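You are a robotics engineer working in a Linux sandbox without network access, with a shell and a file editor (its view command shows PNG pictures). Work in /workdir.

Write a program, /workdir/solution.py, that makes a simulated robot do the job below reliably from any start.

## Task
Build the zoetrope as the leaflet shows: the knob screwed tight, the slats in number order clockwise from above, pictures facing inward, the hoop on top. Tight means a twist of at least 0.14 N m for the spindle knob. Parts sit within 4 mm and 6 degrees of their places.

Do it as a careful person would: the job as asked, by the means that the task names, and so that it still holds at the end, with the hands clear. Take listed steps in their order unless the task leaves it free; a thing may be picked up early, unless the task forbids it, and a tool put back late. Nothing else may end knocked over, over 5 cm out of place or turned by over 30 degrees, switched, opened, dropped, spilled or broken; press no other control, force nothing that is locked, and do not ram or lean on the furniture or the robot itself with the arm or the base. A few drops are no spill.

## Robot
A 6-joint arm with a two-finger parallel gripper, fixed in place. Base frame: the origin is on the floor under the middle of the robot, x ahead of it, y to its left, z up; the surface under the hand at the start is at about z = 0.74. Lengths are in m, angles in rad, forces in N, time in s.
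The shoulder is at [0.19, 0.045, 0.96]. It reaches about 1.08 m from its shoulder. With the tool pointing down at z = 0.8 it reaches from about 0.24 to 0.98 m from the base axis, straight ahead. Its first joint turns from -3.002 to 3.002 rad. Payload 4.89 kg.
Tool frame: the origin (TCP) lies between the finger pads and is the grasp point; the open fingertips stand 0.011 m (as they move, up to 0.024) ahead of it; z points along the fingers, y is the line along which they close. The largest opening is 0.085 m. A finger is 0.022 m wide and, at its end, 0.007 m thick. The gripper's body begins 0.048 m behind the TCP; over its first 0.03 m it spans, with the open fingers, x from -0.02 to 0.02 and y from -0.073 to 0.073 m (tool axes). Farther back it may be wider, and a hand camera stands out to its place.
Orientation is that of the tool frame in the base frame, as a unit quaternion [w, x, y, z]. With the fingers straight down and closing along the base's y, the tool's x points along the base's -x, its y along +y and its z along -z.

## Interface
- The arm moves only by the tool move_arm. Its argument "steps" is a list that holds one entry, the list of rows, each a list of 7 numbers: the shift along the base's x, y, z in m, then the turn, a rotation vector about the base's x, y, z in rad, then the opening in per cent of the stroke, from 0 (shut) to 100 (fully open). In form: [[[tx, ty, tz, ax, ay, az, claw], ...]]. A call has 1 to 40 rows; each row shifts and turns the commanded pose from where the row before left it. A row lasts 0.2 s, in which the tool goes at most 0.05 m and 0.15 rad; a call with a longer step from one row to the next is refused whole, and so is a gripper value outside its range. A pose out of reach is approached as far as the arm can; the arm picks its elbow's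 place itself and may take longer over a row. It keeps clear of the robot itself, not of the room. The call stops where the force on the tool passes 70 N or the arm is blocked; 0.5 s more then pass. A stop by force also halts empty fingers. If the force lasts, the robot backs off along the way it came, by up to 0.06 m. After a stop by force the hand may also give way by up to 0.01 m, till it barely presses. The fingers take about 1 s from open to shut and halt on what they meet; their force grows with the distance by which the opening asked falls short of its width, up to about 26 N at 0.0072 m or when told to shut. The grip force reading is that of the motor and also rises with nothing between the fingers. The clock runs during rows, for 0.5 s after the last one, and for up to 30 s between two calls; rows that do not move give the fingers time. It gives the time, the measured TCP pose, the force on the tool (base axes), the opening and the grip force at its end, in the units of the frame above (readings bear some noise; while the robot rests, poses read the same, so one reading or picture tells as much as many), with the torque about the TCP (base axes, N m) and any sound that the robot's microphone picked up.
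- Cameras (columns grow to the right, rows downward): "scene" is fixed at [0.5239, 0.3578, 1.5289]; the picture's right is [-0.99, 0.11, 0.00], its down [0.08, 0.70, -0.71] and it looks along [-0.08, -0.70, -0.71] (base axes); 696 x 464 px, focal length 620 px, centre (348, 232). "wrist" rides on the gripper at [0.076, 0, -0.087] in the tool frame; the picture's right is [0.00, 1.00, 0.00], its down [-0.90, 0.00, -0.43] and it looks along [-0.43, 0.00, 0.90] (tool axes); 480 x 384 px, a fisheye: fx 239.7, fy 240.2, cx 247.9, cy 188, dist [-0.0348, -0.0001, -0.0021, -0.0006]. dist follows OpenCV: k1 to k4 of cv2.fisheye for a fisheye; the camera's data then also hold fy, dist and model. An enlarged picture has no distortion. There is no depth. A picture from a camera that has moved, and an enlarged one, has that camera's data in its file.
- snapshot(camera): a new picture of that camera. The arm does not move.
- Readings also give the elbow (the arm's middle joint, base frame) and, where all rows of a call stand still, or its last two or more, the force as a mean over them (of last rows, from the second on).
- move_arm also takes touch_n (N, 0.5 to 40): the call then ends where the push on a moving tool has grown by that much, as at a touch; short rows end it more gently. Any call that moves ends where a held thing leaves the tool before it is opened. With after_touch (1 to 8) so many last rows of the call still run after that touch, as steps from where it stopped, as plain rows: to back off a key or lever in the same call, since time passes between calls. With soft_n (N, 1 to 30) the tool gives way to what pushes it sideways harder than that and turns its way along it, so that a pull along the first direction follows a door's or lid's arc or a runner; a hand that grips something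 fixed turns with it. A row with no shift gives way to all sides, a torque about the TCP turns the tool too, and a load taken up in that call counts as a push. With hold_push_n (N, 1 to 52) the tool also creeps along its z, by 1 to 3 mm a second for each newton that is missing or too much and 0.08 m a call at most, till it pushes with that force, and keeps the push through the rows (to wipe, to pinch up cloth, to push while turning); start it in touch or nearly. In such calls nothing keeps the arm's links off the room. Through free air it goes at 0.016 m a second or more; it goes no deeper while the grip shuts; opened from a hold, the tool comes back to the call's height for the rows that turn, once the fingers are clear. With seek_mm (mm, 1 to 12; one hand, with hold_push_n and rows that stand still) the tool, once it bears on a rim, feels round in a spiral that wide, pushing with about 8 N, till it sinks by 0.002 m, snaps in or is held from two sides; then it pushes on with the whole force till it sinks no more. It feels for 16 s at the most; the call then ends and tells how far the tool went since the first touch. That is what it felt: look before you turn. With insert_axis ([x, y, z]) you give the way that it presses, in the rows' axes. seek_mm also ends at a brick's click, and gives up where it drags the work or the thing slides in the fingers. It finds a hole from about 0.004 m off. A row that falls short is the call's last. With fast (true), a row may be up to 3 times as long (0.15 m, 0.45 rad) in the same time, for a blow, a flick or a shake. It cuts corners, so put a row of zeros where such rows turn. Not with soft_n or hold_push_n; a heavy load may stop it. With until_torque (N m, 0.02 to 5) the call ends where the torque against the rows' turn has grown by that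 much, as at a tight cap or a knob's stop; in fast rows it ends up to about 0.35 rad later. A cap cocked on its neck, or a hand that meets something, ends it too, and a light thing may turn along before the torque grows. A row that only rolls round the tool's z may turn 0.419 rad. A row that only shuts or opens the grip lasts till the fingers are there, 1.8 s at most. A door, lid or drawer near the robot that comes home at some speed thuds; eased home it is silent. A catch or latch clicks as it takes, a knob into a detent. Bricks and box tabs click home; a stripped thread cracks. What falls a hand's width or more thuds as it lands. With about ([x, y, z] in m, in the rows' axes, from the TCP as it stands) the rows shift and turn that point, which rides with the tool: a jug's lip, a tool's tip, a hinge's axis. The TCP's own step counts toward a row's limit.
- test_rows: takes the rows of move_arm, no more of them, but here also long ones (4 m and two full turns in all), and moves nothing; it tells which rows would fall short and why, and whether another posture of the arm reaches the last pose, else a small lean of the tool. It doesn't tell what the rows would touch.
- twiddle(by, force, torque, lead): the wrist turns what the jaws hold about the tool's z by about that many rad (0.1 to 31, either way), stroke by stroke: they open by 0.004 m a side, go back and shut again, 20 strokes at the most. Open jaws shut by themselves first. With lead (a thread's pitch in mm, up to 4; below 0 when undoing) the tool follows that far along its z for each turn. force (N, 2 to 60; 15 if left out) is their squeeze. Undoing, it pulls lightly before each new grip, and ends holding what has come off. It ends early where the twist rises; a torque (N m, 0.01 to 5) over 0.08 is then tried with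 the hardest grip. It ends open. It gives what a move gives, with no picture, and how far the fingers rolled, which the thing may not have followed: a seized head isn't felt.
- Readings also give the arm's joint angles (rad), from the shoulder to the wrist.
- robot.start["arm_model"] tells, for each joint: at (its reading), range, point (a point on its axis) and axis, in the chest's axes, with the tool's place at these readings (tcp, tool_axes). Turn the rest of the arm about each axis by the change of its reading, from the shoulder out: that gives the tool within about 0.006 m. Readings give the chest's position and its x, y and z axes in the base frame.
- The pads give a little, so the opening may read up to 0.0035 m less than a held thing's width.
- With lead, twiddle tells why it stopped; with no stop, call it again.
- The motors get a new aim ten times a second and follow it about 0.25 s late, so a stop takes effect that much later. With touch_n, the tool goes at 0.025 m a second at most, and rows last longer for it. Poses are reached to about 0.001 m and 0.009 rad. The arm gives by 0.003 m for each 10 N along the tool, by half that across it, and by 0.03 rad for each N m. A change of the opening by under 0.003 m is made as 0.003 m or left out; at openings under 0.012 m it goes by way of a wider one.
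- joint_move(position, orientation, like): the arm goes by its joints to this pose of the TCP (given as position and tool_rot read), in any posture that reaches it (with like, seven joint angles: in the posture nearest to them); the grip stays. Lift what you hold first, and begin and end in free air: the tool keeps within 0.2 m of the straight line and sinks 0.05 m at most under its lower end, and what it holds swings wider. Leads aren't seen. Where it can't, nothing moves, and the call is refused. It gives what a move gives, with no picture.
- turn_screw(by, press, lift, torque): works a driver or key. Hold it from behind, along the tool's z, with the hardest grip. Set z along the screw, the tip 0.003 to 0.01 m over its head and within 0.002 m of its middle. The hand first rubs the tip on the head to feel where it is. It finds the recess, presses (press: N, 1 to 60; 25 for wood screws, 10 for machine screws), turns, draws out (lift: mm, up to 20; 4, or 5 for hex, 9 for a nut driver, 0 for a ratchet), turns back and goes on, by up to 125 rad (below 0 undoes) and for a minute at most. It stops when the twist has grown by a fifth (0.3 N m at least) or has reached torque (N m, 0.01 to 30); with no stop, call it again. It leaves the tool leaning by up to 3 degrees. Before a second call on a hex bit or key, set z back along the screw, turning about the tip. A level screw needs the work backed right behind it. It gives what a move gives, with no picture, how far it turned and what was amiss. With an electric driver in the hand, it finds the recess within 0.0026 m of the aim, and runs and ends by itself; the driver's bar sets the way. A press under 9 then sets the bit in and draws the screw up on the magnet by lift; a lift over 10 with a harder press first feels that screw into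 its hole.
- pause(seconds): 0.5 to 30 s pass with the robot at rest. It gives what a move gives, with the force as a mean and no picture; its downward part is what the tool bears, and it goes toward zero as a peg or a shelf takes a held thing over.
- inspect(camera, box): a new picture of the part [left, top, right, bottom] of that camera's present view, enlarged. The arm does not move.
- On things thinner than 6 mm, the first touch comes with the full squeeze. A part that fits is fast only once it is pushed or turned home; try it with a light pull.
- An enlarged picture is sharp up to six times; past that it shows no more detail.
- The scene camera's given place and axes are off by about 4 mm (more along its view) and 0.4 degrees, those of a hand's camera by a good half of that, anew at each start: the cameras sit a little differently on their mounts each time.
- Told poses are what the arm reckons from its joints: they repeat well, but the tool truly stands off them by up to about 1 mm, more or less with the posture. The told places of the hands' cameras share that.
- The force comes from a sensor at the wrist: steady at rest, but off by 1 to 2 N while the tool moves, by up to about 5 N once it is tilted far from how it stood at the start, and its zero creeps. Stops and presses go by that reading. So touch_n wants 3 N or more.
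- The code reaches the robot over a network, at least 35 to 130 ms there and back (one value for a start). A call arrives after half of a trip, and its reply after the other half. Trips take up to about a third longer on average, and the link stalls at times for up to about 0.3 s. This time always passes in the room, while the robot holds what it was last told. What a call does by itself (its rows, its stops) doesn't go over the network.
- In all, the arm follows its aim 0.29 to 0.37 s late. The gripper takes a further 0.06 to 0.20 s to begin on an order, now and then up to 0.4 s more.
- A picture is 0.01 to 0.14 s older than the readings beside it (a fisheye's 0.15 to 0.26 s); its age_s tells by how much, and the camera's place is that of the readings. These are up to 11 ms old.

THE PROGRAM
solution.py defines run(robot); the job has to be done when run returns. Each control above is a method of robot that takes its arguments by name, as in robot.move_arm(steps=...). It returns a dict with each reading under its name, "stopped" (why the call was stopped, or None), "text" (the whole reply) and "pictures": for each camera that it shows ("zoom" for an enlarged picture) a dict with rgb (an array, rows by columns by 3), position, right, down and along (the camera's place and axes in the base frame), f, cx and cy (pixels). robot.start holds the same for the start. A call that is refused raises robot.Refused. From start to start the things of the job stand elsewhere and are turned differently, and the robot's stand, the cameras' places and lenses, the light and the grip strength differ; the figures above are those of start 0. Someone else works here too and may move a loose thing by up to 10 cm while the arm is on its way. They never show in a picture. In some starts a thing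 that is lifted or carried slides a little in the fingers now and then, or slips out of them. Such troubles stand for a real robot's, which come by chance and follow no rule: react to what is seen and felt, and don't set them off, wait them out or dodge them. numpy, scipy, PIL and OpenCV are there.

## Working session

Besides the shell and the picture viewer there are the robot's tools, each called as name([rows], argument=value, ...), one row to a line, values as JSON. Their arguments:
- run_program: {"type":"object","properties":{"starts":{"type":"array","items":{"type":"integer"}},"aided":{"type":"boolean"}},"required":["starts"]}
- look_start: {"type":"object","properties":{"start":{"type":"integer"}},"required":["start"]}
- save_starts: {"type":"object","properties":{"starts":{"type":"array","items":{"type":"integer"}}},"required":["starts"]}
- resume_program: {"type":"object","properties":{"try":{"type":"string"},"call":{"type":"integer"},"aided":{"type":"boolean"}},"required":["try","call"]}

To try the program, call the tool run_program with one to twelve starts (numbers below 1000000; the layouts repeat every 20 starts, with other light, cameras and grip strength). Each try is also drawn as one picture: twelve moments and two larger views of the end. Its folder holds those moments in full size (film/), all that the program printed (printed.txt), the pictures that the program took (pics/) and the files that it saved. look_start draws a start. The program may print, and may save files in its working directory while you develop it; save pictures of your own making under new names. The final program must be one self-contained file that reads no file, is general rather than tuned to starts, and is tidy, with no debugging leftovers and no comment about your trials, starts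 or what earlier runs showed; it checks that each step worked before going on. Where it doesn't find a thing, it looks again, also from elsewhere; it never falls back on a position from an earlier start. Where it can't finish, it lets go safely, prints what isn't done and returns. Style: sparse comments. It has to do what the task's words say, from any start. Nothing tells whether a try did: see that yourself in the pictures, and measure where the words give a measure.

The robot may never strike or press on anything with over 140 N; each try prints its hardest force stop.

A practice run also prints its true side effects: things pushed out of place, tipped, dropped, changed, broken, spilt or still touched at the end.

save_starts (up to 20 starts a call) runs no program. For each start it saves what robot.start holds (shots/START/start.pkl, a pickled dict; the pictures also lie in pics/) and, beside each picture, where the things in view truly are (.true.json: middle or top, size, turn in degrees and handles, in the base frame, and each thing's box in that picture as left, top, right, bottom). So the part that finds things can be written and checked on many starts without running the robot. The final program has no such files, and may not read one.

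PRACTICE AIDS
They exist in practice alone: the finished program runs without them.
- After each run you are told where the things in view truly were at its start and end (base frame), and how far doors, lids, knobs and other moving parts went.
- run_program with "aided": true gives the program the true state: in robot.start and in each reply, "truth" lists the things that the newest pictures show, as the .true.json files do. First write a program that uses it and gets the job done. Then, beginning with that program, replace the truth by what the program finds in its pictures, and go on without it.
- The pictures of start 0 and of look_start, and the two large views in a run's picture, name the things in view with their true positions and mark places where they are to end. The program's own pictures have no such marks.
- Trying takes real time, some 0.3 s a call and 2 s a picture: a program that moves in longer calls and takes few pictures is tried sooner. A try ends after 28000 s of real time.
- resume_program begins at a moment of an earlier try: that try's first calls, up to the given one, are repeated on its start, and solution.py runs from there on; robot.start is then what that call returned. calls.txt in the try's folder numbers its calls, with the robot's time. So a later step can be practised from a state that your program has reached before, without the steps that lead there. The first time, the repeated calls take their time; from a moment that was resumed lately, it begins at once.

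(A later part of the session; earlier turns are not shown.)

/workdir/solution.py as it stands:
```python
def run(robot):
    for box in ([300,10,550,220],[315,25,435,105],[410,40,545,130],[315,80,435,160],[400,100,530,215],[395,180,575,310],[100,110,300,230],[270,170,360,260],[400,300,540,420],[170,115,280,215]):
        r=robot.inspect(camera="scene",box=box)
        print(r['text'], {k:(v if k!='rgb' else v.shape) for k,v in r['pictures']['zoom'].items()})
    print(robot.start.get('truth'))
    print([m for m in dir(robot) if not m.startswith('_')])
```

View /workdir/tmp/a.png

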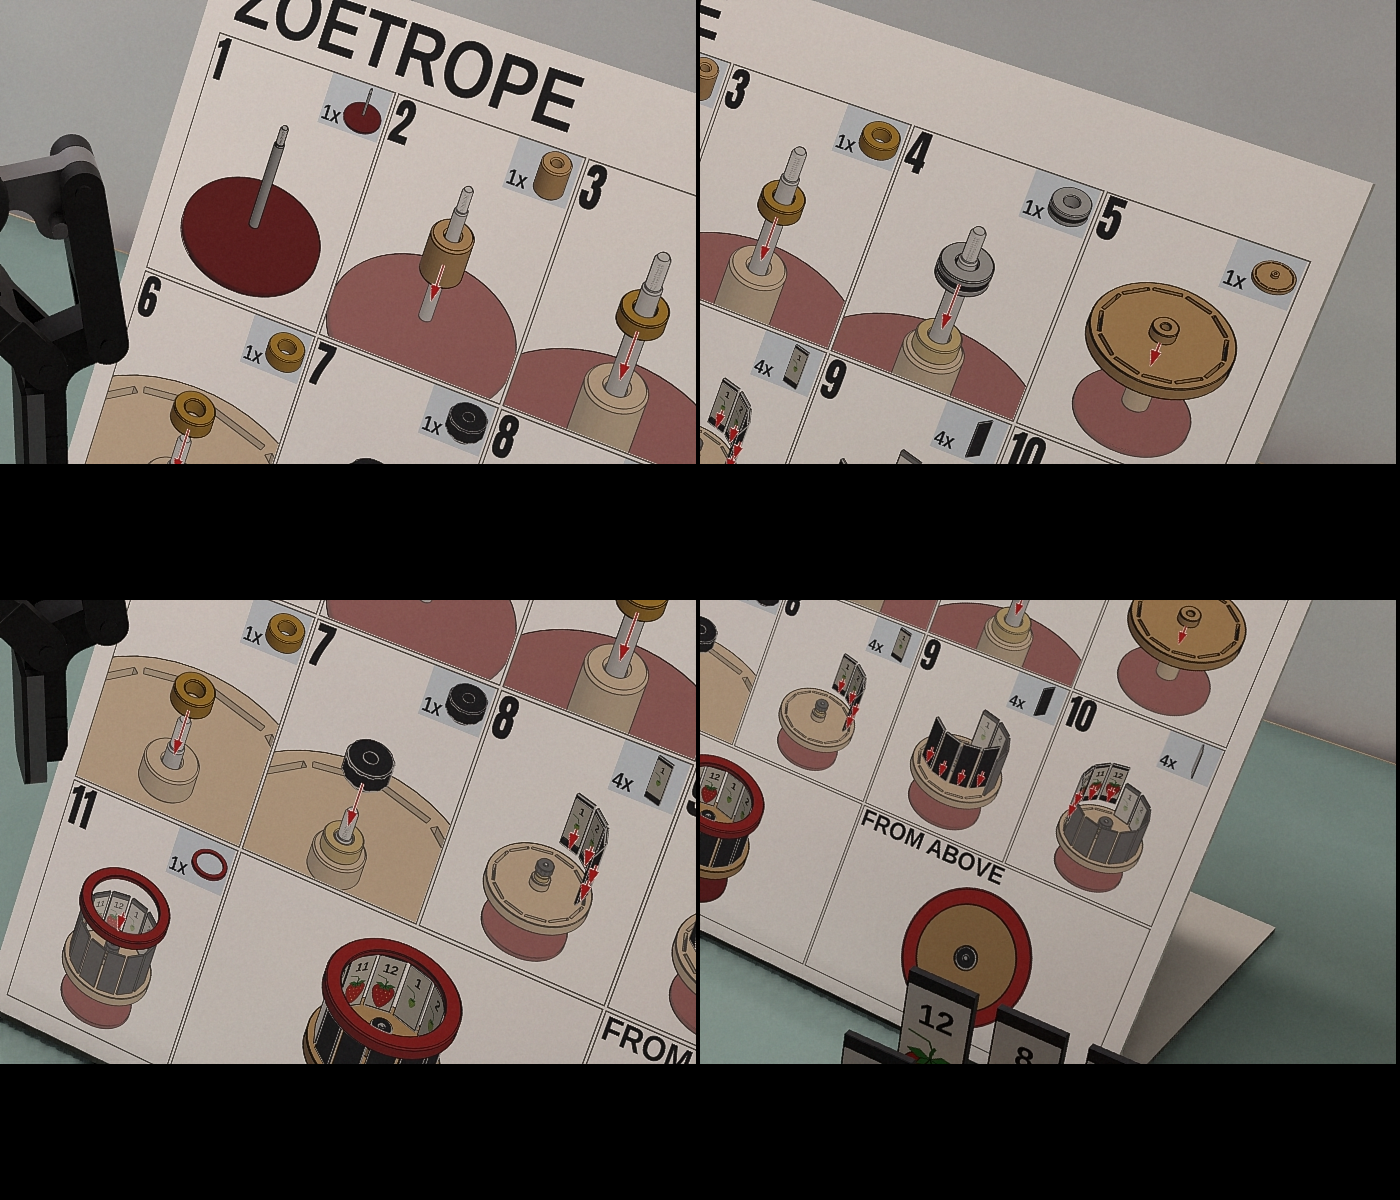

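View /workdir/tmp/b.png

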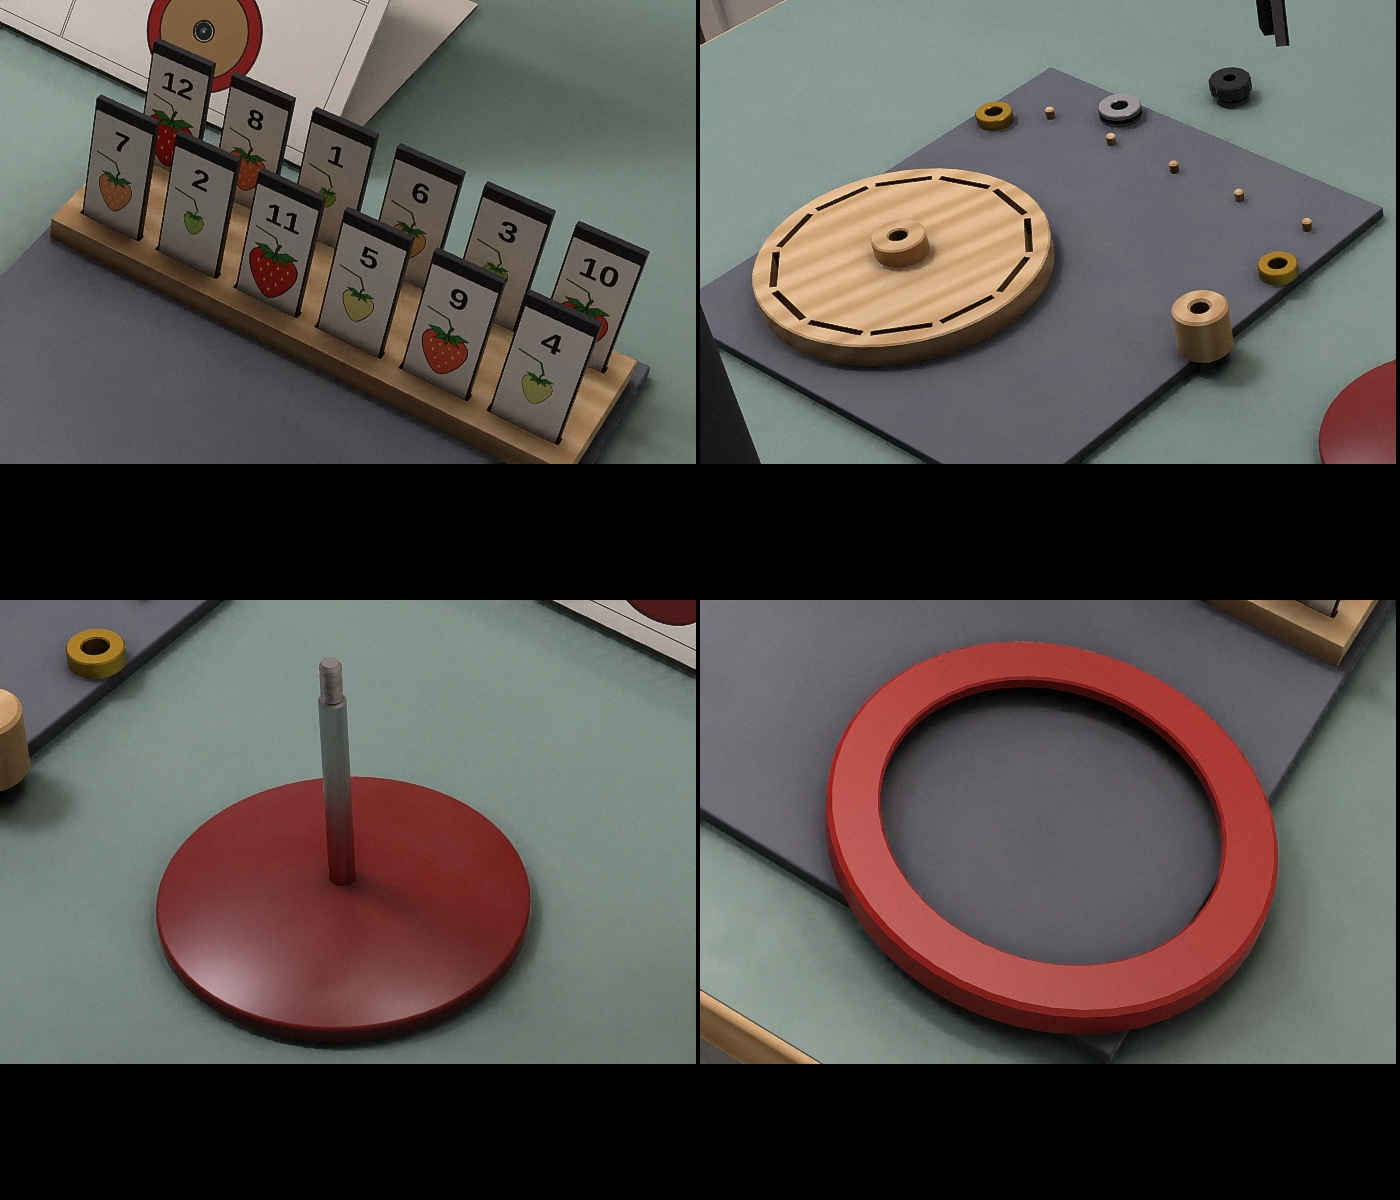

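```bash
cd /workdir; mkdir -p src
cat > src/explib.py <<'E'
import numpy as np, cv2, pickle, time, os
from scipy.spatial.transform import Rotation as Rot
LOG=[]
def down(yaw):
    c,s=np.cos(yaw),np.sin(yaw)
    return np.array([[-c,-s,0],[-s,c,0],[0,0,-1.]])
class Arm:
    def __init__(s,robot):
        s.r=robot; s.claw=100; s.take(robot.start)
    def take(s,r):
        s.last=r
        if 'position' in r:
            s.p=np.array(r['position']); w,x,y,z=r['tool_rot']; s.R=Rot.from_quat([x,y,z,w]).as_matrix()
        return r
    def go(s,p=None,R=None,claw=None,v=0.045,w=0.14,hold=1,**k):
        p=s.p if p is None else np.array(p); R=s.R if R is None else R
        if claw is not None: s.claw=claw
        d=p-s.p; rv=Rot.from_matrix(R@s.R.T).as_rotvec()
        n=int(max(1,np.ceil(np.linalg.norm(d)/v),np.ceil(np.linalg.norm(rv)/w)))
        rows=[[*map(float,d/n),*map(float,rv/n),s.claw]]*n+[[0,0,0,0,0,0,s.claw]]*hold
        r=s.take(s.r.move_arm(steps=[rows],**k))
        print('go',np.round(p,4),'->',s.p,'rot err',np.round(Rot.from_matrix(R@s.R.T).as_rotvec(),4),r['stopped'],r['contact_force'],r['gripper_width'],r['clock'],list(r.get('pictures',{})))
        return r
    def snap(s,cam='wrist',tag=''):
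        r=s.r.snapshot(camera=cam); LOG.append(dict(r['pictures'][cam],tag=tag,p=s.p,R=s.R,truth=r.get('truth'))); return LOG[-1]
    def zoom(s,box,cam='wrist',tag=''):
        r=s.r.inspect(camera=cam,box=[int(b) for b in box]); LOG.append(dict(r['pictures']['zoom'],tag=tag,p=s.p,R=s.R,box=box,truth=r.get('truth'))); return LOG[-1]
def save(): pickle.dump(LOG,open('log.pkl','wb'))
def proj(c,P):
    q=(np.asarray(P,float)-c['position'])@np.array([c['right'],c['down'],c['along']]).T
    if c.get('model')=='fisheye':
        r=np.hypot(q[...,0],q[...,1]); t=np.arctan2(r,q[...,2]); k=c['dist']
        td=t*(1+k[0]*t**2+k[1]*t**4+k[2]*t**6+k[3]*t**8)/np.maximum(r,1e-9)
        return np.stack([c['cx']+c['f']*td*q[...,0],c['cy']+c['fy']*td*q[...,1]],-1)
    return np.stack([c['cx']+c['f']*q[...,0]/q[...,2],c['cy']+c['f']*q[...,1]/q[...,2]],-1)
E
cat > src/e1.py <<'E'
def run(robot):
    a=Arm(robot)
    t0=time.time()
    def look(P,dz,yaw,halfs,tag,back=0.0):
        P=np.array(P)
        a.go([a.p[0],a.p[1],max(a.p[2],0.93)])
        a.go([P[0]-back*np.cos(yaw),P[1]-back*np.sin(yaw),max(P[2]+dz,0.93)],down(yaw))
        r=a.go([P[0]-back*np.cos(yaw),P[1]-back*np.sin(yaw),P[2]+dz],down(yaw))
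        c=a.snap(tag=tag); u,v=proj(c,P)
        for h in halfs:
            z=a.zoom([u-h*1.25,v-h,u+h*1.25,v+h],tag=tag)
            print({k:v for k,v in z.items() if k not in('rgb','truth','R')},z['rgb'].shape)
        print(time.time()-t0)
        return r
    r=look([0.53,-0.109,0.765],0.09,-0.8,[130,32],'drum')
    print(r['text']); print(r.keys())
    look([0.43,-0.283,0.77],0.06,-0.8,[32],'col')
    look([0.49,-0.33,0.755],0.06,-0.8,[32],'collar')
    look([0.678,-0.239,0.755],0.06,-0.8,[32],'bearing')
    look([0.18,-0.69,0.82],0.08,-0.82,[130],'rack',0.06)
    a.zoom([188,200,308,296],tag='fingers')
    a.go(claw=20,hold=5)
    a.snap(); a.zoom([188,200,308,296],tag='fingers')
    save()
E
cat src/explib.py src/e1.py > solution.py
```

```text
(no output)
```

run_program(starts=[8], aided=true)

```text
start 8: the program ran to its end; ended at 30 s after 30 calls; force stops 0; side effects: none; picture: runs/004_start8/film.png
truly, at the start (base frame, m): wooden column middle [0.43, -0.283, 0.763], turned 19.0 degrees; brass collar middle [0.687, -0.156, 0.752], turned -34.0 degrees; ball bearing middle [0.678, -0.239, 0.752], turned 23.0 degrees; drum floor middle [0.53, -0.109, 0.762], turned -57.0 degrees; brass collar middle [0.49, -0.33, 0.752], turned -19.0 degrees; picture slat middle [0.216, -0.696, 0.793], turned -137.0 degrees; picture slat middle [0.211, -0.625, 0.793], turned -137.0 degrees; picture slat middle [0.151, -0.757, 0.793], turned -137.0 degrees; picture slat middle [0.08, -0.748, 0.793], turned -137.0 degrees; picture slat middle [0.146, -0.687, 0.793], turned -137.0 degrees; picture slat middle [0.183, -0.727, 0.793], turned -137.0 degrees; picture slat middle [0.244, -0.594, 0.793], turned -137.0 degrees; picture slat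 middle [0.249, -0.665, 0.793], turned -137.0 degrees; picture slat middle [0.113, -0.717, 0.793], turned -137.0 degrees; picture slat middle [0.118, -0.788, 0.793], turned -137.0 degrees; picture slat middle [0.178, -0.656, 0.793], turned -137.0 degrees
truly, at the end (base frame, m): wooden column middle [0.43, -0.283, 0.763], turned 19.0 degrees; brass collar middle [0.687, -0.156, 0.752], turned -34.0 degrees; ball bearing middle [0.678, -0.239, 0.752], turned 23.0 degrees; drum floor middle [0.53, -0.109, 0.762], turned -57.0 degrees; brass collar middle [0.49, -0.33, 0.752], turned -19.0 degrees; picture slat middle [0.216, -0.696, 0.793], turned -137.0 degrees; picture slat middle [0.211, -0.625, 0.793], turned -137.0 degrees; picture slat middle [0.151, -0.757, 0.793], turned -137.0 degrees; picture slat middle [0.08, -0.748, 0.793], turned -137.0 degrees; picture slat middle [0.146, -0.687, 0.793], turned -137.0 degrees; picture slat middle [0.183, -0.727, 0.793], turned -137.0 degrees; picture slat middle [0.244, -0.594, 0.793], turned -137.0 degrees; picture slat middle [0.249, -0.665, 0.793], turned -137.0 degrees; picture slat middle [0.113, -0.717, 0.793], turned -137.0 degrees; picture slat middle [0.118, -0.788, 0.793], turned -137.0 degrees; picture slat middle [0.178, -0.656, 0.793], turned -137.0 degrees
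[ 0.4903 -0.3299  0.93  ] rot err [ 0.      0.     -0.0007] None [-0.5, 0.0, -0.4] 0.0851 13.3 []
go [ 0.49  -0.33   0.815] -> [ 0.4894 -0.3298  0.8153] rot err [ 0.      0.     -0.0007] None [-0.5, 0.2, 0.2] 0.0851 14.8 []
{'position': array([ 0.4362, -0.2747,  0.9009]), 'right': array([7.167e-01, 6.974e-01, 4.000e-04]), 'down': array([ 0.6289, -0.6466,  0.4317]), 'along': array([ 0.3013, -0.3092, -0.902 ]), 'f': 1408.2, 'cx': 245.4, 'cy': 185.4, 'age_s': 0.258, 'tag': 'collar', 'p': array([ 0.4894, -0.3298,  0.8153]), 'box': [np.float64(207.72387580755418), np.float64(165.73839975968264), np.float64(287.7238758075542), np.float64(229.73839975968264)]} (480, 480, 3)
26.69624662399292
go [ 0.4894 -0.3298  0.93  ] -> [ 0.4898 -0.3299  0.9298] rot err [0.0008 0.0018 0.    ] None [-0.2, -0.3, -0.1] 0.0851 16.6 []
go [ 0.678 -0.239  0.93 ] -> [ 0.6782 -0.2386  0.9294] rot err [ 0.      0.     -0.0007] None [-0.4, -0.2, -0.3] 0.0851 18.7 []
go [ 0.678 -0.239  0.815] -> [ 0.6775 -0.2395  0.8148] rot err [-0.0034 -0.0029 -0.0007] None [-0.1, 0.6, -0.1] 0.0851 20.2 []
{'position': array([ 0.6247, -0.1845,  0.9012]), 'right': array([7.169e-01, 6.971e-01, 3.000e-04]), 'down': array([ 0.6299, -0.648 ,  0.4282]), 'along': array([ 0.2986, -0.3068, -0.9037]), 'f': 1408.2, 'cx': 239.0, 'cy': 185.4, 'age_s': 0.248, 'tag': 'bearing', 'p': array([ 0.6775, -0.2395,  0.8148]), 'box': [np.float64(208.1835906786327), np.float64(165.28610964953373), np.float64(288.1835906786327), np.float64(229.28610964953373)]} (480, 480, 3)
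36.52940344810486
go [ 0.6775 -0.2395  0.93  ] -> [ 0.6774 -0.2392  0.9307] rot err [0. 0. 0.] None [-0.7, 0.0, 0.0] 0.0851 21.9 []
go [ 0.1391 -0.6461  0.93  ] -> [ 0.1393 -0.646   0.931 ] rot err [-0.0018  0.0008  0.0026] None [-0.1, 0.1, 0.0] 0.0851 25.9 []
go [ 0.1391 -0.6461  0.9   ] -> [ 0.139  -0.6466  0.8996] rot err [0.     0.     0.0026] None [-0.7, 0.0, 0.7] 0.0851 27.0 []
{'position': array([ 0.0872, -0.5901,  0.9855]), 'right': array([ 7.321e-01,  6.812e-01, -1.000e-04]), 'down': array([ 0.6146, -0.6604,  0.4314]), 'along': array([ 0.2938, -0.3159, -0.9021]), 'f': 193.6, 'cx': 240.9, 'cy': 137.9, 'age_s': 0.239, 'tag': 'rack', 'p': array([ 0.139 , -0.6466,  0.8996]), 'box': [np.float64(85.29133907206796), np.float64(116.26771846503854), np.float64(410.29133907206796), np.float64(376.26771846503857)]} (480, 480, 3)
49.17936372756958
go [ 0.139  -0.6466  0.8996] -> [ 0.1391 -0.6464  0.8997] rot err [0. 0. 0.] None [-0.6, 0.1, 0.4] 0.0173 30.2 []
```

```bash
cd /workdir; ls runs/004_start8 runs/004_start8/pics | tr '\n' ' '; head -c 3500 runs/004_start8/printed.txt; cat > tmp/sheet.py <<'E'
import sys,cv2,numpy as np,glob
def sheet(ims,out,cols=3,w=480,h=480,labels=None):
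    o=np.zeros((h*((len(ims)+cols-1)//cols),w*cols,3),np.uint8)
    for i,im in enumerate(ims):
        s=min(w/im.shape[1],h/im.shape[0])
        if abs(s-1)>1e-6: im=cv2.resize(im,None,fx=s,fy=s,interpolation=cv2.INTER_AREA if s<1 else cv2.INTER_CUBIC)
        im=im[:h,:w].copy()
        if labels: cv2.putText(im,str(labels[i]),(3,14),0,0.45,(0,0,255),1)
        o[i//cols*h:i//cols*h+im.shape[0],i%cols*w:i%cols*w+im.shape[1]]=im
    cv2.imwrite(out,o)
if __name__=='__main__':
    cols,w,h=map(int,sys.argv[1].split(',')); f=sys.argv[2:]
    sheet([cv2.imread(x) for x in f],'/workdir/tmp/a.png',cols,w,h,[x.split('/')[-1][:-4] for x in f])
E
python3 tmp/sheet.py 3,480,480 runs/004_start8/pics/*zoom.png
```

```text
runs/004_start8: calls.txt film film.png log.pkl pics printed.txt solution.py  runs/004_start8/pics: 000_scene.json 000_scene.png 000_wrist.json 000_wrist.png 005_wrist.json 005_wrist.png 006_zoom.json 006_zoom.png 007_zoom.json 007_zoom.png 012_wrist.json 012_wrist.png 013_zoom.json 013_zoom.png 017_wrist.json 017_wrist.png 018_zoom.json 018_zoom.png 023_wrist.json 023_wrist.png 024_zoom.json 024_zoom.png 030_wrist.json 030_wrist.png 031_zoom.json 031_zoom.png 032_zoom.json 032_zoom.png 034_wrist.json 034_wrist.png 035_zoom.json 035_zoom.png go [ 0.3836 -0.3923  0.9866] -> [ 0.3836 -0.3923  0.9866] rot err [0. 0. 0.] None [-0.2, -0.2, 0.2] 0.0851 1.1 []
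go [ 0.53  -0.109  0.93 ] -> [ 0.5303 -0.1089  0.9296] rot err [ 0.0018 -0.0008  0.0011] None [-0.2, 0.1, 0.3] 0.0851 3.7 []
go [ 0.53  -0.109  0.855] -> [ 0.5298 -0.109   0.8552] rot err [ 0.0018 -0.0008  0.0011] None [0.0, -0.4, 0.4] 0.0851 5.1 []
{'position': array([ 0.4769, -0.0536,  0.9407]), 'right': array([ 0.7178,  0.6963, -0.0019]), 'down': array([ 0.6288, -0.6469,  0.4315]), 'along': array([ 0.2993, -0.3108, -0.9022]), 'f': 240.3, 'cx': 240.8, 'cy': 257.6, 'age_s': 0.24, 'tag': 'drum', 'p': array([ 0.5298, -0.109 ,  0.8552]), 'box': [np.float64(85.24244243819089), np.float64(49.7756579368982), np.float64(410.2424424381909), np.float64(309.7756579368982)]} (480, 480, 3)
{'position': array([ 0.4769, -0.0536,  0.9407]), 'right': array([ 0.7177,  0.6963, -0.0019]), 'down': array([ 0.6288, -0.6469,  0.4315]), 'along': array([ 0.2994, -0.3109, -0.9021]), 'f': 1408.2, 'cx': 245.4, 'cy': 294.3, 'age_s': 0.24, 'tag': 'drum', 'p': array([ 0.5298, -0.109 ,  0.8552]), 'box': [np.float64(207.7424424381909), np.float64(147.7756579368982), np.float64(287.7424424381909), np.float64(211.7756579368982)]} (480, 480, 3)
10.26200795173645
clock: 5.1
position: [0.5298, -0.109, 0.8552]
tool_rot: [0.0, 0.39, 0.921, -0.001]
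contact_force: [0.0, -0.4, 0.4]
wrist_torque: [0.06, 0.01, 0.01]
gripper_width: 0.0851
finger_force: 0.0
joint angles: [-0.508, 0.208, 0.0, 2.154, 2.361, 1.573, 0.291]
elbow: [0.1402, -0.0371, 1.376]
joints allow a turn about the tool's z of: [2.618, -3.316]
chest position: [-0.0001, 0.0001, 0.9599]
chest axes: [[1.0, 0.0, 0.0], [0.0, 1.0, 0.0], [0.0, 0.0, 1.0]]
dict_keys(['stopped', 'text', 'clock', 'position', 'tool_rot', 'contact_force', 'wrist_torque', 'gripper_width', 'finger_force', 'joint angles', 'elbow', "joints allow a turn about the tool's z of", 'chest position', 'chest axes', 'truth', 'pictures'])
go [ 0.5298 -0.109   0.93  ] -> [ 0.5297 -0.1091  0.9301] rot err [0. 0. 0.] None [-0.1, -0.2, -0.1] 0.0851 6.8 []
go [ 0.43  -0.283  0.93 ] -> [ 0.4299 -0.2835  0.9303] rot err [-0.0018  0.0008 -0.0007] None [-0.1, 0.2, -0.3] 0.0851 8.7 []
go [ 0.43  -0.283  0.83 ] -> [ 0.4304 -0.2826  0.8294] rot err [ 0.      0.     -0.0007] None [-0.2, -0.2, 0.3] 0.0851 10.3 []
{'position': array([ 0.3772, -0.2274,  0.9154]), 'right': array([7.169e-01, 6.972e-01, 3.000e-04]), 'down': array([ 0.6288, -0.6466,  0.4318]), 'along': array([ 0.3012, -0.3094, -0.902 ]), 'f': 1408.2, 'cx': 251.8, 'cy': 185.4, 'age_s': 0.244, 'tag': 'col', 'p': array([ 0.4304, -0.2826,  0.8294]), 'box': [np.float64(206.49787753588458), np.float64(165.43301730746936), np.float64(286.4978775358846), np.float64(229.43301730746936)]} (480, 480, 3)
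19.47800326347351
go [ 0.4304 -0.2826  0.93  ] -> [ 0.4304 -0.2826  0.9303] rot err [0.0008 0.0018 0.    ] None [-0.3, -0.1, -0.2] 0.0851 12.0 []
go [ 0.49 -0.33  0.93] -> [ 0.4903 -0.3299  0.93  ] rot err [ 0.      0.     -0.0007] None [-0.5, 0.0, -0.4] 0.0851 13.3 []
go [ 0.49  -0.33   0.815] -> [ 0.4894 -0.3298  0.8153] rot err [ 0.      0.     -0.0007] None [-0.5, 0.2, 0.2] 0.0851 14.8 []
{'position': array([ 0.4362, -0.2747,  0.9009]), 'right': array([7.167e-01, 6.974e-01, 4.000e-04]), 'down': array([ 0.6289, -0.6466,  0.4317]), 'along': array([ 0.3013, -0.3092, -0.902 ]), 'f': 1408.2, 'cx': 245.4, 'cy': 185.4, 'age_s': 0.258, 'tag': 'collar', 'p': array([ 0.4894, -0.3298,  0.8153]), 'box': [np.float64(207.7
```

View /workdir/tmp/a.png

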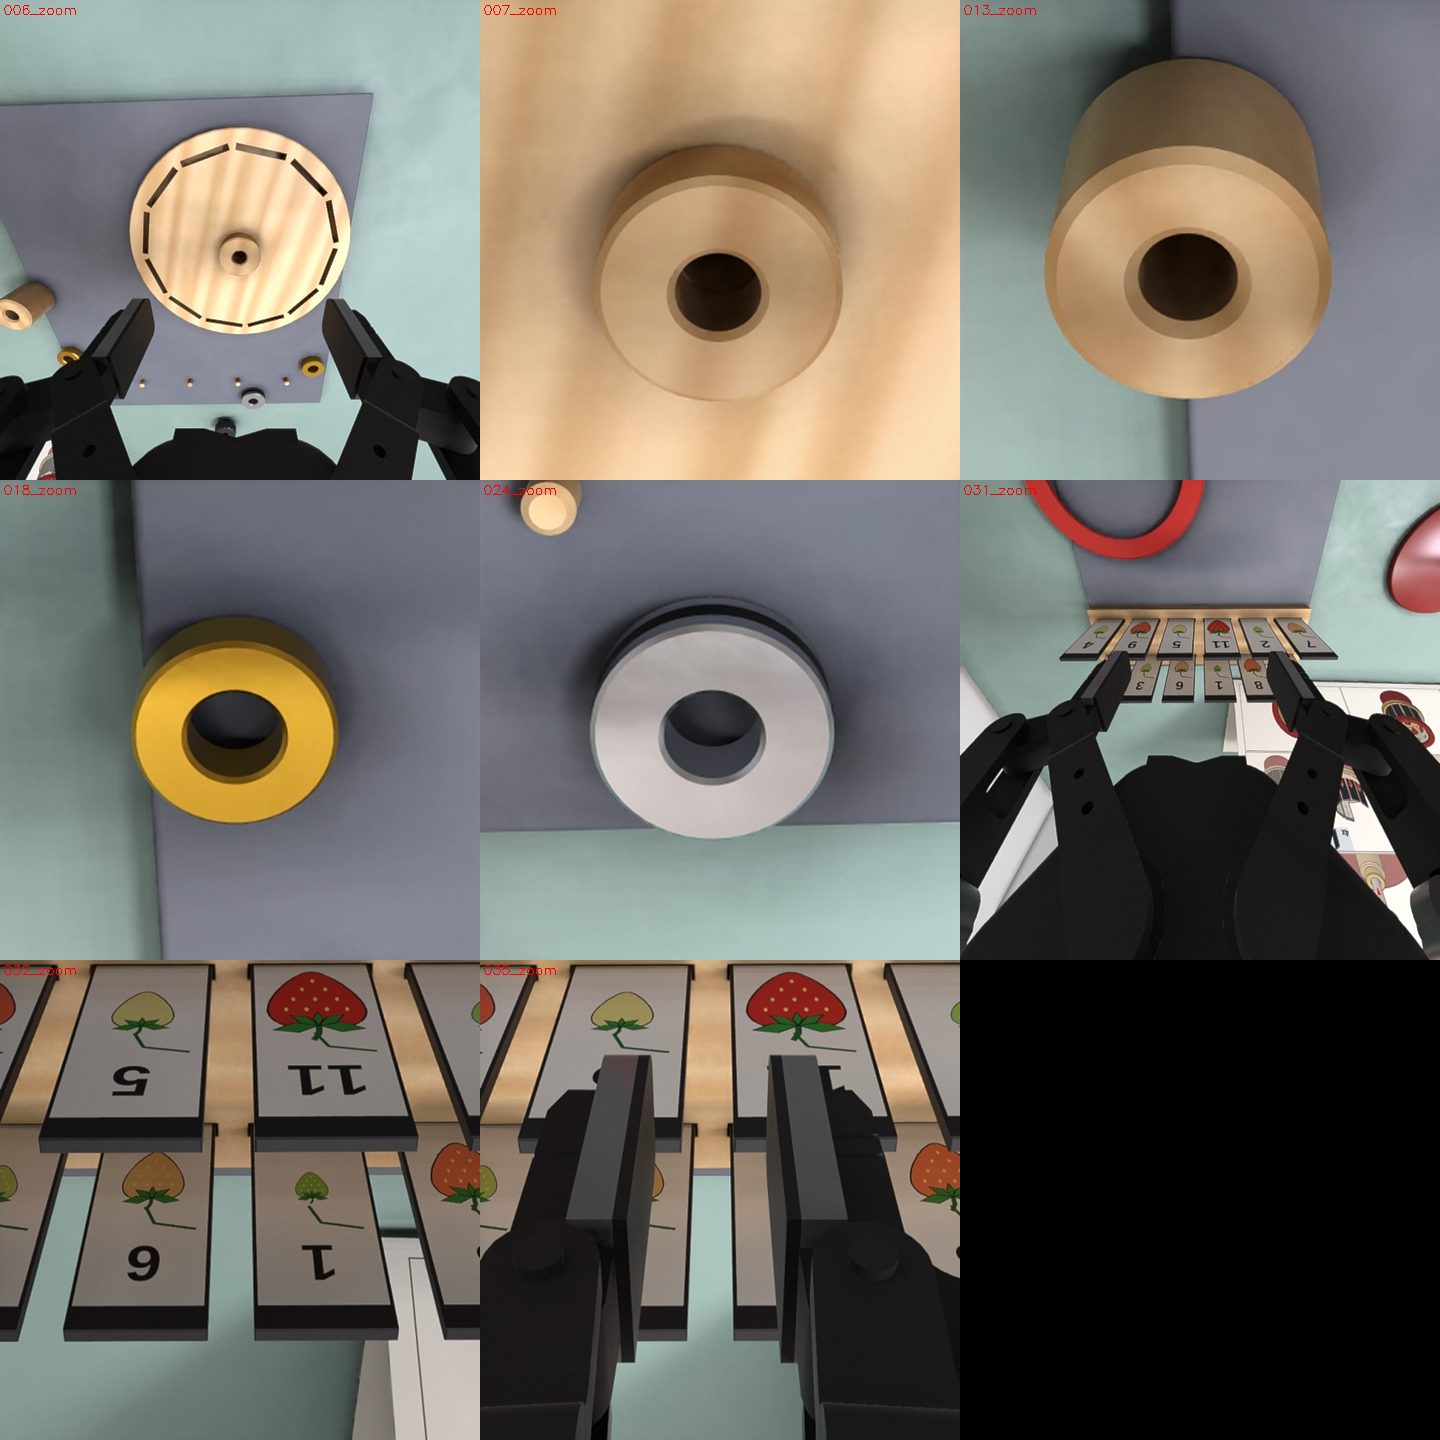

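```bash
cd /workdir; cat >> src/explib.py <<'E'
def unproj(c,uv,z):
    uv=np.asarray(uv,float)
    d=np.stack([(uv[...,0]-c['cx'])/c['f'],(uv[...,1]-c['cy'])/c['f'],np.ones(uv.shape[:-1])],-1)@np.array([c['right'],c['down'],c['along']])
    return c['position']+d*((z-c['position'][2])/d[...,2])[...,None]
E
python3 -c "
import sys; sys.path.insert(0,'src')
from explib import *
c=pickle.load(open('shots/8/start.pkl','rb'))['pictures']['scene']
print(unproj(c,[314,231],0.748),unproj(c,[252,127],0.755),unproj(c,[471,358],0.76))
L=pickle.load(open('runs/004_start8/log.pkl','rb'))
for s in range(20):
    d=pickle.load(open(f'shots/{s}/start.pkl','rb')); c=d['pictures']['wrist']; R=np.array(d['arm_model']['tool_axes']).T
    print(s,np.round(R.T@(c['position']-d['position']),4),np.round(R.T@c['along'],4),np.round(R.T@c['right'],4),c['cx'],c['cy'],c['fy'],c['dist'])
"
cat > src/e2.py <<'E'
def run(robot):
    a=Arm(robot)
    base=robot.start['pictures']['wrist']
    def zoomat(P,rad,tag):
        # camera from the last snapshot mount
        c=dict(base); c['position']=a.p+a.R@mount[0]
        c['right'],c['down'],c['along']=(a.R@mount[1]).T
        u,v=proj(c,P); h=max(40,rad/np.linalg.norm(P-c['position'])*240)
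        return a.zoom([u-h,v-h,u+h,v+h],tag=tag)
    mount=(a.R.T@(base['position']-a.p),a.R.T@np.array([base['right'],base['down'],base['along']]).T)
    def look(P,dz,yaw,rad,tag,back=0.0,lift=0.0):
        P=np.array(P)
        if lift:
            a.go([a.p[0],a.p[1],max(a.p[2],lift)])
            a.go([P[0]-back*np.cos(yaw),P[1]-back*np.sin(yaw),max(P[2]+dz,lift)],down(yaw))
        a.go([P[0]-back*np.cos(yaw),P[1]-back*np.sin(yaw),P[2]+dz],down(yaw),hold=2)
        zoomat(P,rad,tag)
    D=[0.53,-0.109,0.762]
    for i,(dz,yaw) in enumerate([(0.09,-2.9),(0.09,-1.4),(0.09,0.2),(0.09,1.7),(0.2,1.7),(0.2,0.2),(0.2,-1.4),(0.2,-2.9)]):
        if i==0: a.go(R=down(-1.4))
        look(D,dz,yaw,0.095,'drum',lift=0.93 if i==0 else 0)
    B=np.array([0.365,-0.445,0.79])
    for i,yaw in enumerate([-2.4,-0.8,0.8]):
        look(B,0.1,yaw,0.09,'base',lift=0.93 if i==0 else 0)
        zoomat(B+[0,0,0.04],0.03,'tip')
    K=[0.73,-0.36,0.75]
    for i,yaw in enumerate([0.8,-0.8]):
        look(K,0.06,yaw,0.03,'knob',lift=0.93 if i==0 else 0)
    H=[0.035,-0.59,0.76]
    for i,yaw in enumerate([-0.8,-2.4]):
        look(H,0.12,yaw,0.1,'hoop',lift=0.93 if i==0 else 0)
    save()
E
```

```text
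[ 0.31434535 -0.40452251  0.748     ] [ 0.67914617 -0.30515325  0.755     ] [-0.01522556 -0.60333957  0.76      ]
0 [ 0.075   0.0005 -0.0859] [-0.4305  0.0012  0.9026] [ 6.0e-04  1.0e+00 -1.1e-03] 247.9 188.0 240.2 [-0.0348 -0.0001 -0.0021 -0.0006]
1 [ 0.0765 -0.0003 -0.0863] [-0.4304  0.0017  0.9026] [ 2.0e-04  1.0e+00 -1.7e-03] 247.9 188.0 240.2 [-0.0348 -0.0001 -0.0021 -0.0006]
2 [ 0.0747 -0.0003 -0.0856] [-0.4293 -0.      0.9031] [3.e-04 1.e+00 2.e-04] 247.9 188.0 240.2 [-0.0348 -0.0001 -0.0021 -0.0006]
3 [ 0.0754  0.0008 -0.0864] [-4.315e-01  2.000e-04  9.021e-01] [1.4e-03 1.0e+00 5.0e-04] 247.9 188.0 240.2 [-0.0348 -0.0001 -0.0021 -0.0006]
4 [ 0.0754 -0.0004 -0.0862] [-0.4318  0.001   0.9019] [ 7.e-04  1.e+00 -8.e-04] 247.9 188.0 240.2 [-0.0348 -0.0001 -0.0021 -0.0006]
5 [ 0.0761 -0.0011 -0.0855] [-0.431   0.001   0.9023] [ 1.2e-03  1.0e+00 -5.0e-04] 247.9 188.0 240.2 [-0.0348 -0.0001 -0.0021 -0.0006]
6 [ 0.0768  0.     -0.0859] [-0.4294 -0.0019  0.9031] [-3.0e-04  1.0e+00  1.9e-03] 247.9 188.0 240.2 [-0.0348 -0.0001 -0.0021 -0.0006]
7 [ 0.0751  0.0009 -0.0857] [-4.303e-01  3.000e-04  9.027e-01] [-8.e-04  1.e+00 -7.e-04] 247.9 188.0 240.2 [-0.0348 -0.0001 -0.0021 -0.0006]
8 [ 0.0758  0.0011 -0.0856] [-4.310e-01 -6.000e-04  9.024e-01] [1.e-04 1.e+00 8.e-04] 247.9 188.0 240.2 [-0.0348 -0.0001 -0.0021 -0.0006]
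9 [ 0.0764 -0.0005 -0.0862] [-4.301e-01 -3.000e-04  9.028e-01] [-5.e-04  1.e+00  1.e-04] 247.9 188.0 240.2 [-0.0348 -0.0001 -0.0021 -0.0006]
10 [ 0.0763  0.0004 -0.0858] [-4.286e-01  2.000e-04  9.034e-01] [-1.4e-03  1.0e+00 -8.0e-04] 247.9 188.0 240.2 [-0.0348 -0.0001 -0.0021 -0.0006]
11 [ 0.0759  0.0006 -0.0863] [-4.317e-01  4.000e-04  9.020e-01] [-2.e-04  1.e+00 -6.e-04] 247.9 188.0 240.2 [-0.0348 -0.0001 -0.0021 -0.0006]
12 [ 0.0753 -0.0008 -0.086 ] [-0.4296 -0.0013  0.9029] [-5.0e-04  1.0e+00  1.2e-03] 247.9 188.0 240.2 [-0.0348 -0.0001 -0.0021 -0.0006]
13 [ 0.0757 -0.0007 -0.0861] [-4.289e-01 -2.000e-04  9.034e-01] [6.e-04 1.e+00 5.e-04] 247.9 188.0 240.2 [-0.0348 -0.0001 -0.0021 -0.0006]
14 [ 0.0752 -0.0004 -0.086 ] [-4.306e-01  7.000e-04  9.024e-01] [ 6.e-04  1.e+00 -4.e-04] 247.9 188.0 240.2 [-0.0348 -0.0001 -0.0021 -0.0006]
15 [ 0.0749 -0.0008 -0.086 ] [-0.4301 -0.      0.9028] [6.e-04 1.e+00 3.e-04] 247.9 188.0 240.2 [-0.0348 -0.0001 -0.0021 -0.0006]
16 [ 0.0751  0.0001 -0.0861] [-4.292e-01  1.000e-04  9.032e-01] [-7.e-04  1.e+00 -5.e-04] 247.9 188.0 240.2 [-0.0348 -0.0001 -0.0021 -0.0006]
17 [ 0.0754 -0.001  -0.0859] [-0.4317 -0.      0.9021] [-4.e-04  1.e+00 -2.e-04] 247.9 188.0 240.2 [-0.0348 -0.0001 -0.0021 -0.0006]
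18 [ 0.076  -0.0005 -0.0859] [-0.4285 -0.0019  0.9036] [-0.0019  1.      0.0012] 247.9 188.0 240.2 [-0.0348 -0.0001 -0.0021 -0.0006]
19 [ 0.0768  0.0004 -0.0858] [-0.4315  0.001   0.9021] [ 6.e-04  1.e+00 -8.e-04] 247.9 188.0 240.2 [-0.0348 -0.0001 -0.0021 -0.0006]
```

```bash
cd /workdir; sed -i 's/B=np.array(\[0.365,-0.445,0.79\])/B=np.array([0.314,-0.405,0.79])/; s/K=\[0.73,-0.36,0.75\]/K=[0.679,-0.305,0.75]/; s/H=\[0.035,-0.59,0.76\]/H=[-0.015,-0.603,0.76]/' src/e2.py; cat src/explib.py src/e2.py > solution.py; python3 -c "
import sys; sys.path.insert(0,'src')
from explib import *
L=pickle.load(open('runs/004_start8/log.pkl','rb'))
for c in L:
    R=c['R']
    print(c['tag'],np.round(R.T@(c['position']-c['p']),4),np.round(R.T@c['along'],4),np.round(R.T@c['right'],4))
"
```

```text
drum [ 0.0765  0.0004 -0.0856] [-4.307e-01  2.000e-04  9.025e-01] [5.e-04 1.e+00 1.e-04]
drum [ 0.0765  0.0004 -0.0856] [-4.308e-01  3.000e-04  9.025e-01] [5.e-04 1.e+00 1.e-04]
drum [ 0.0765  0.0004 -0.0856] [-4.309e-01  3.000e-04  9.024e-01] [6.e-04 1.e+00 1.e-04]
col [ 0.0767  0.0004 -0.0859] [-4.317e-01  2.000e-04  9.021e-01] [ 0.000e+00  9.999e-01 -3.000e-04]
col [ 0.0767  0.0004 -0.086 ] [-4.318e-01  2.000e-04  9.020e-01] [-1.e-04  1.e+00 -3.e-04]
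collar [ 0.0767  0.0004 -0.0856] [-4.316e-01  4.000e-04  9.021e-01] [ 2.e-04  1.e+00 -3.e-04]
collar [ 0.0766  0.0003 -0.0856] [-4.317e-01  4.000e-04  9.020e-01] [ 2.e-04  1.e+00 -4.e-04]
bearing [ 0.0766  0.0005 -0.086 ] [-4.320e-01 -1.000e-04  9.019e-01] [-2.e-04  1.e+00  1.e-04]
bearing [ 0.0766  0.0005 -0.0861] [-4.322e-01 -1.000e-04  9.018e-01] [-1.000e-04  9.999e-01 -0.000e+00]
rack [ 0.0767  0.0005 -0.0859] [-4.313e-01  5.000e-04  9.022e-01] [1.2e-03 1.0e+00 1.0e-04]
rack [ 0.0767  0.0005 -0.0859] [-4.314e-01  4.000e-04  9.021e-01] [1.2e-03 1.0e+00 1.0e-04]
fingers [ 0.0767  0.0005 -0.0859] [-4.314e-01  4.000e-04  9.021e-01] [1.2e-03 1.0e+00 1.0e-04]
 [ 0.0767  0.0004 -0.0858] [-4.314e-01  4.000e-04  9.021e-01] [1.2e-03 1.0e+00 1.0e-04]
fingers [ 0.0767  0.0004 -0.0858] [-4.314e-01  4.000e-04  9.021e-01] [1.2e-03 1.0e+00 1.0e-04]
```

run_program(starts=[8])

```text
start 8: the program ran to its end; ended at 62 s after 42 calls; force stops 0; side effects: none; picture: runs/005_start8/film.png
truly, at the start (base frame, m): wooden column middle [0.43, -0.283, 0.763], turned 19.0 degrees; brass collar middle [0.687, -0.156, 0.752], turned -34.0 degrees; ball bearing middle [0.678, -0.239, 0.752], turned 23.0 degrees; drum floor middle [0.53, -0.109, 0.762], turned -57.0 degrees; brass collar middle [0.49, -0.33, 0.752], turned -19.0 degrees; picture slat middle [0.216, -0.696, 0.793], turned -137.0 degrees; picture slat middle [0.211, -0.625, 0.793], turned -137.0 degrees; picture slat middle [0.151, -0.757, 0.793], turned -137.0 degrees; picture slat middle [0.08, -0.748, 0.793], turned -137.0 degrees; picture slat middle [0.146, -0.687, 0.793], turned -137.0 degrees; picture slat middle [0.183, -0.727, 0.793], turned -137.0 degrees; picture slat middle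 [0.244, -0.594, 0.793], turned -137.0 degrees; picture slat middle [0.249, -0.665, 0.793], turned -137.0 degrees; picture slat middle [0.113, -0.717, 0.793], turned -137.0 degrees; picture slat middle [0.118, -0.788, 0.793], turned -137.0 degrees; picture slat middle [0.178, -0.656, 0.793], turned -137.0 degrees
truly, at the end (base frame, m): wooden column middle [0.43, -0.283, 0.763], turned 19.0 degrees; brass collar middle [0.687, -0.156, 0.752], turned -34.0 degrees; ball bearing middle [0.678, -0.239, 0.752], turned 23.0 degrees; drum floor middle [0.53, -0.109, 0.762], turned -57.0 degrees; brass collar middle [0.49, -0.33, 0.752], turned -19.0 degrees; picture slat middle [0.216, -0.696, 0.793], turned -137.0 degrees; picture slat middle [0.211, -0.625, 0.793], turned -137.0 degrees; picture slat middle [0.151, -0.757, 0.793], turned -137.0 degrees; picture slat middle [0.08, -0.748, 0.793], turned -137.0 degrees; picture slat middle [0.146, -0.687, 0.793], turned -137.0 degrees; picture slat middle [0.183, -0.727, 0.793], turned -137.0 degrees; picture slat middle [0.244, -0.594, 0.793], turned -137.0 degrees; picture slat middle [0.249, -0.665, 0.793], turned -137.0 degrees; picture slat middle [0.113, -0.717, 0.793], turned -137.0 degrees; picture slat middle [0.118, -0.788, 0.793], turned -137.0 degrees; picture slat middle [0.178, -0.656, 0.793], turned -137.0 degrees
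.852] -> [ 0.5303 -0.1087  0.8516] rot err [0.0028 0.0002 0.0023] None [-0.6, 0.1, 0.2] 0.0851 12.2 []
go [ 0.53  -0.109  0.852] -> [ 0.5302 -0.1087  0.8515] rot err [0.004  0.0004 0.0036] None [-0.7, 0.1, 0.1] 0.0851 16.1 []
go [ 0.53  -0.109  0.852] -> [ 0.5303 -0.1087  0.8514] rot err [ 0.0043 -0.0011 -0.0081] None [-0.2, 0.0, 0.4] 0.0851 19.6 []
go [ 0.53  -0.109  0.962] -> [ 0.5295 -0.1088  0.9626] rot err [-0.0028 -0.0002  0.0032] None [-0.1, 0.0, -0.2] 0.0851 21.4 []
go [ 0.53  -0.109  0.962] -> [ 0.5298 -0.1093  0.9612] rot err [-0.0062  0.0014  0.0036] None [-0.4, -0.2, 0.1] 0.0851 24.8 []
go [ 0.53  -0.109  0.962] -> [ 0.5296 -0.1091  0.9621] rot err [-0.0039 -0.0046 -0.0077] None [-0.3, 0.1, 0.1] 0.0851 28.4 []
go [ 0.53  -0.109  0.962] -> [ 0.5296 -0.1093  0.9621] rot err [-0.0037 -0.0025  0.0011] None [-0.5, -0.1, -0.3] 0.0851 31.9 []
go [ 0.5296 -0.1093  0.9621] -> [ 0.5296 -0.1093  0.9621] rot err [0. 0. 0.] None [-0.5, -0.2, -0.3] 0.0851 33.1 []
go [ 0.314 -0.405  0.93 ] -> [ 0.3135 -0.4055  0.9298] rot err [ 0.0026 -0.0011  0.0032] None [-0.4, -0.1, 0.0] 0.0851 35.8 []
go [ 0.314 -0.405  0.89 ] -> [ 0.3139 -0.4046  0.8899] rot err [ 0.0026 -0.0011  0.0032] None [-1.0, -0.1, 0.1] 0.0851 37.2 []
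go [ 0.314 -0.405  0.89 ] -> [ 0.3139 -0.4045  0.8901] rot err [-0.0008 -0.0018 -0.0007] None [-0.2, -0.3, -0.1] 0.0851 40.9 []
go [ 0.314 -0.405  0.89 ] -> [ 0.3139 -0.4044  0.89  ] rot err [ 0.0034 -0.0029 -0.0011] None [-0.7, -0.1, 0.1] 0.0851 44.6 []
go [ 0.3139 -0.4044  0.93  ] -> [ 0.3138 -0.4045  0.93  ] rot err [ 0.0008 -0.0018  0.    ] None [-0.4, -0.1, -0.7] 0.0851 45.9 []
go [ 0.679 -0.305  0.93 ] -> [ 0.6798 -0.3045  0.9302] rot err [-0.0037 -0.0016 -0.0011] None [-0.7, -0.3, -0.3] 0.0851 48.6 []
go [ 0.679 -0.305  0.81 ] -> [ 0.6784 -0.3057  0.8099] rot err [ 0.0029  0.0034 -0.0011] None [0.1, -0.1, 0.5] 0.0851 50.4 []
go [ 0.679 -0.305  0.81 ] -> [ 0.68   -0.3042  0.8098] rot err [ 0.0037 -0.0016 -0.0052] None [-0.2, -0.1, 0.1] 0.0851 54.0 []
go [ 0.68   -0.3042  0.93  ] -> [ 0.6798 -0.3041  0.9299] rot err [0. 0. 0.] None [-0.4, 0.0, -0.3] 0.0851 55.6 []
go [-0.015 -0.603  0.93 ] -> [ 0.001  -0.5966  0.9303] rot err [0.0013 0.0082 0.0037] None [0.0, 0.0, 0.3] 0.0851 59.9 []
go [-0.015 -0.603  0.88 ] -> [ 9.000e-04 -5.967e-01  9.301e-01] rot err [0.0005 0.0063 0.003 ] None [-0.1, 0.0, 0.0] 0.0851 60.8 []
go [-0.015 -0.603  0.88 ] -> [ 9.000e-04 -5.967e-01  9.302e-01] rot err [ 0.0054  0.0045 -1.5792] None [0.0, 0.1, 0.0] 0.0851 61.8 []
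```

View /workdir/runs/005_start8/film.png

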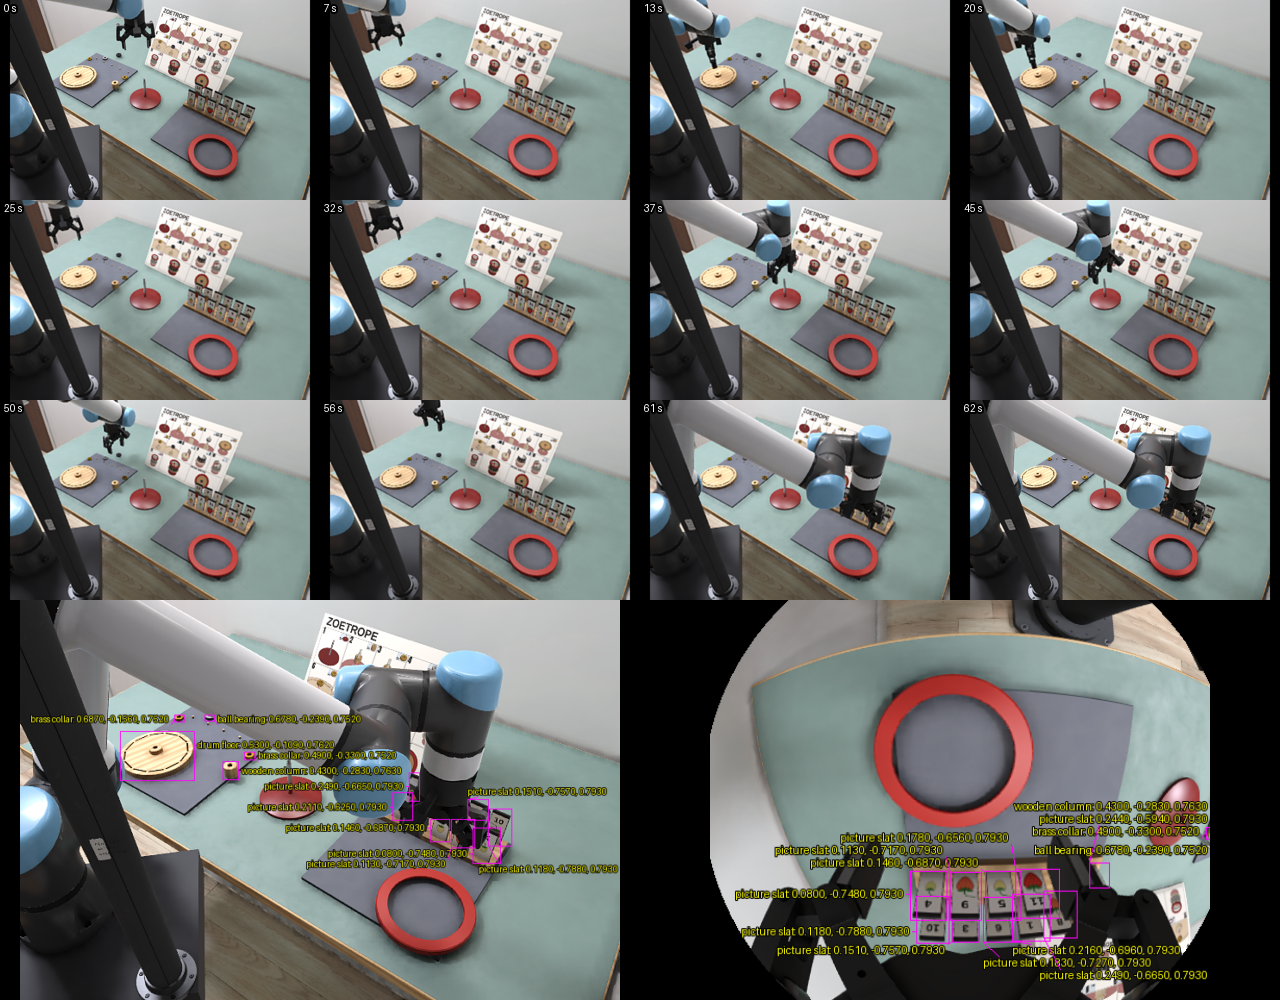

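```bash
cd /workdir; tail -8 runs/005_start8/calls.txt; ls runs/005_start8/pics/*zoom.png | wc -l; python3 tmp/sheet.py 3,480,480 $(ls runs/005_start8/pics/*zoom.png | tail -11 | head -9)
```

```text
35 54.0 s move_arm
36 54.1 s inspect
37 55.6 s move_arm
38 59.9 s move_arm
39 60.8 s move_arm
40 60.9 s inspect
41 61.8 s move_arm
42 61.9 s inspect
18
```

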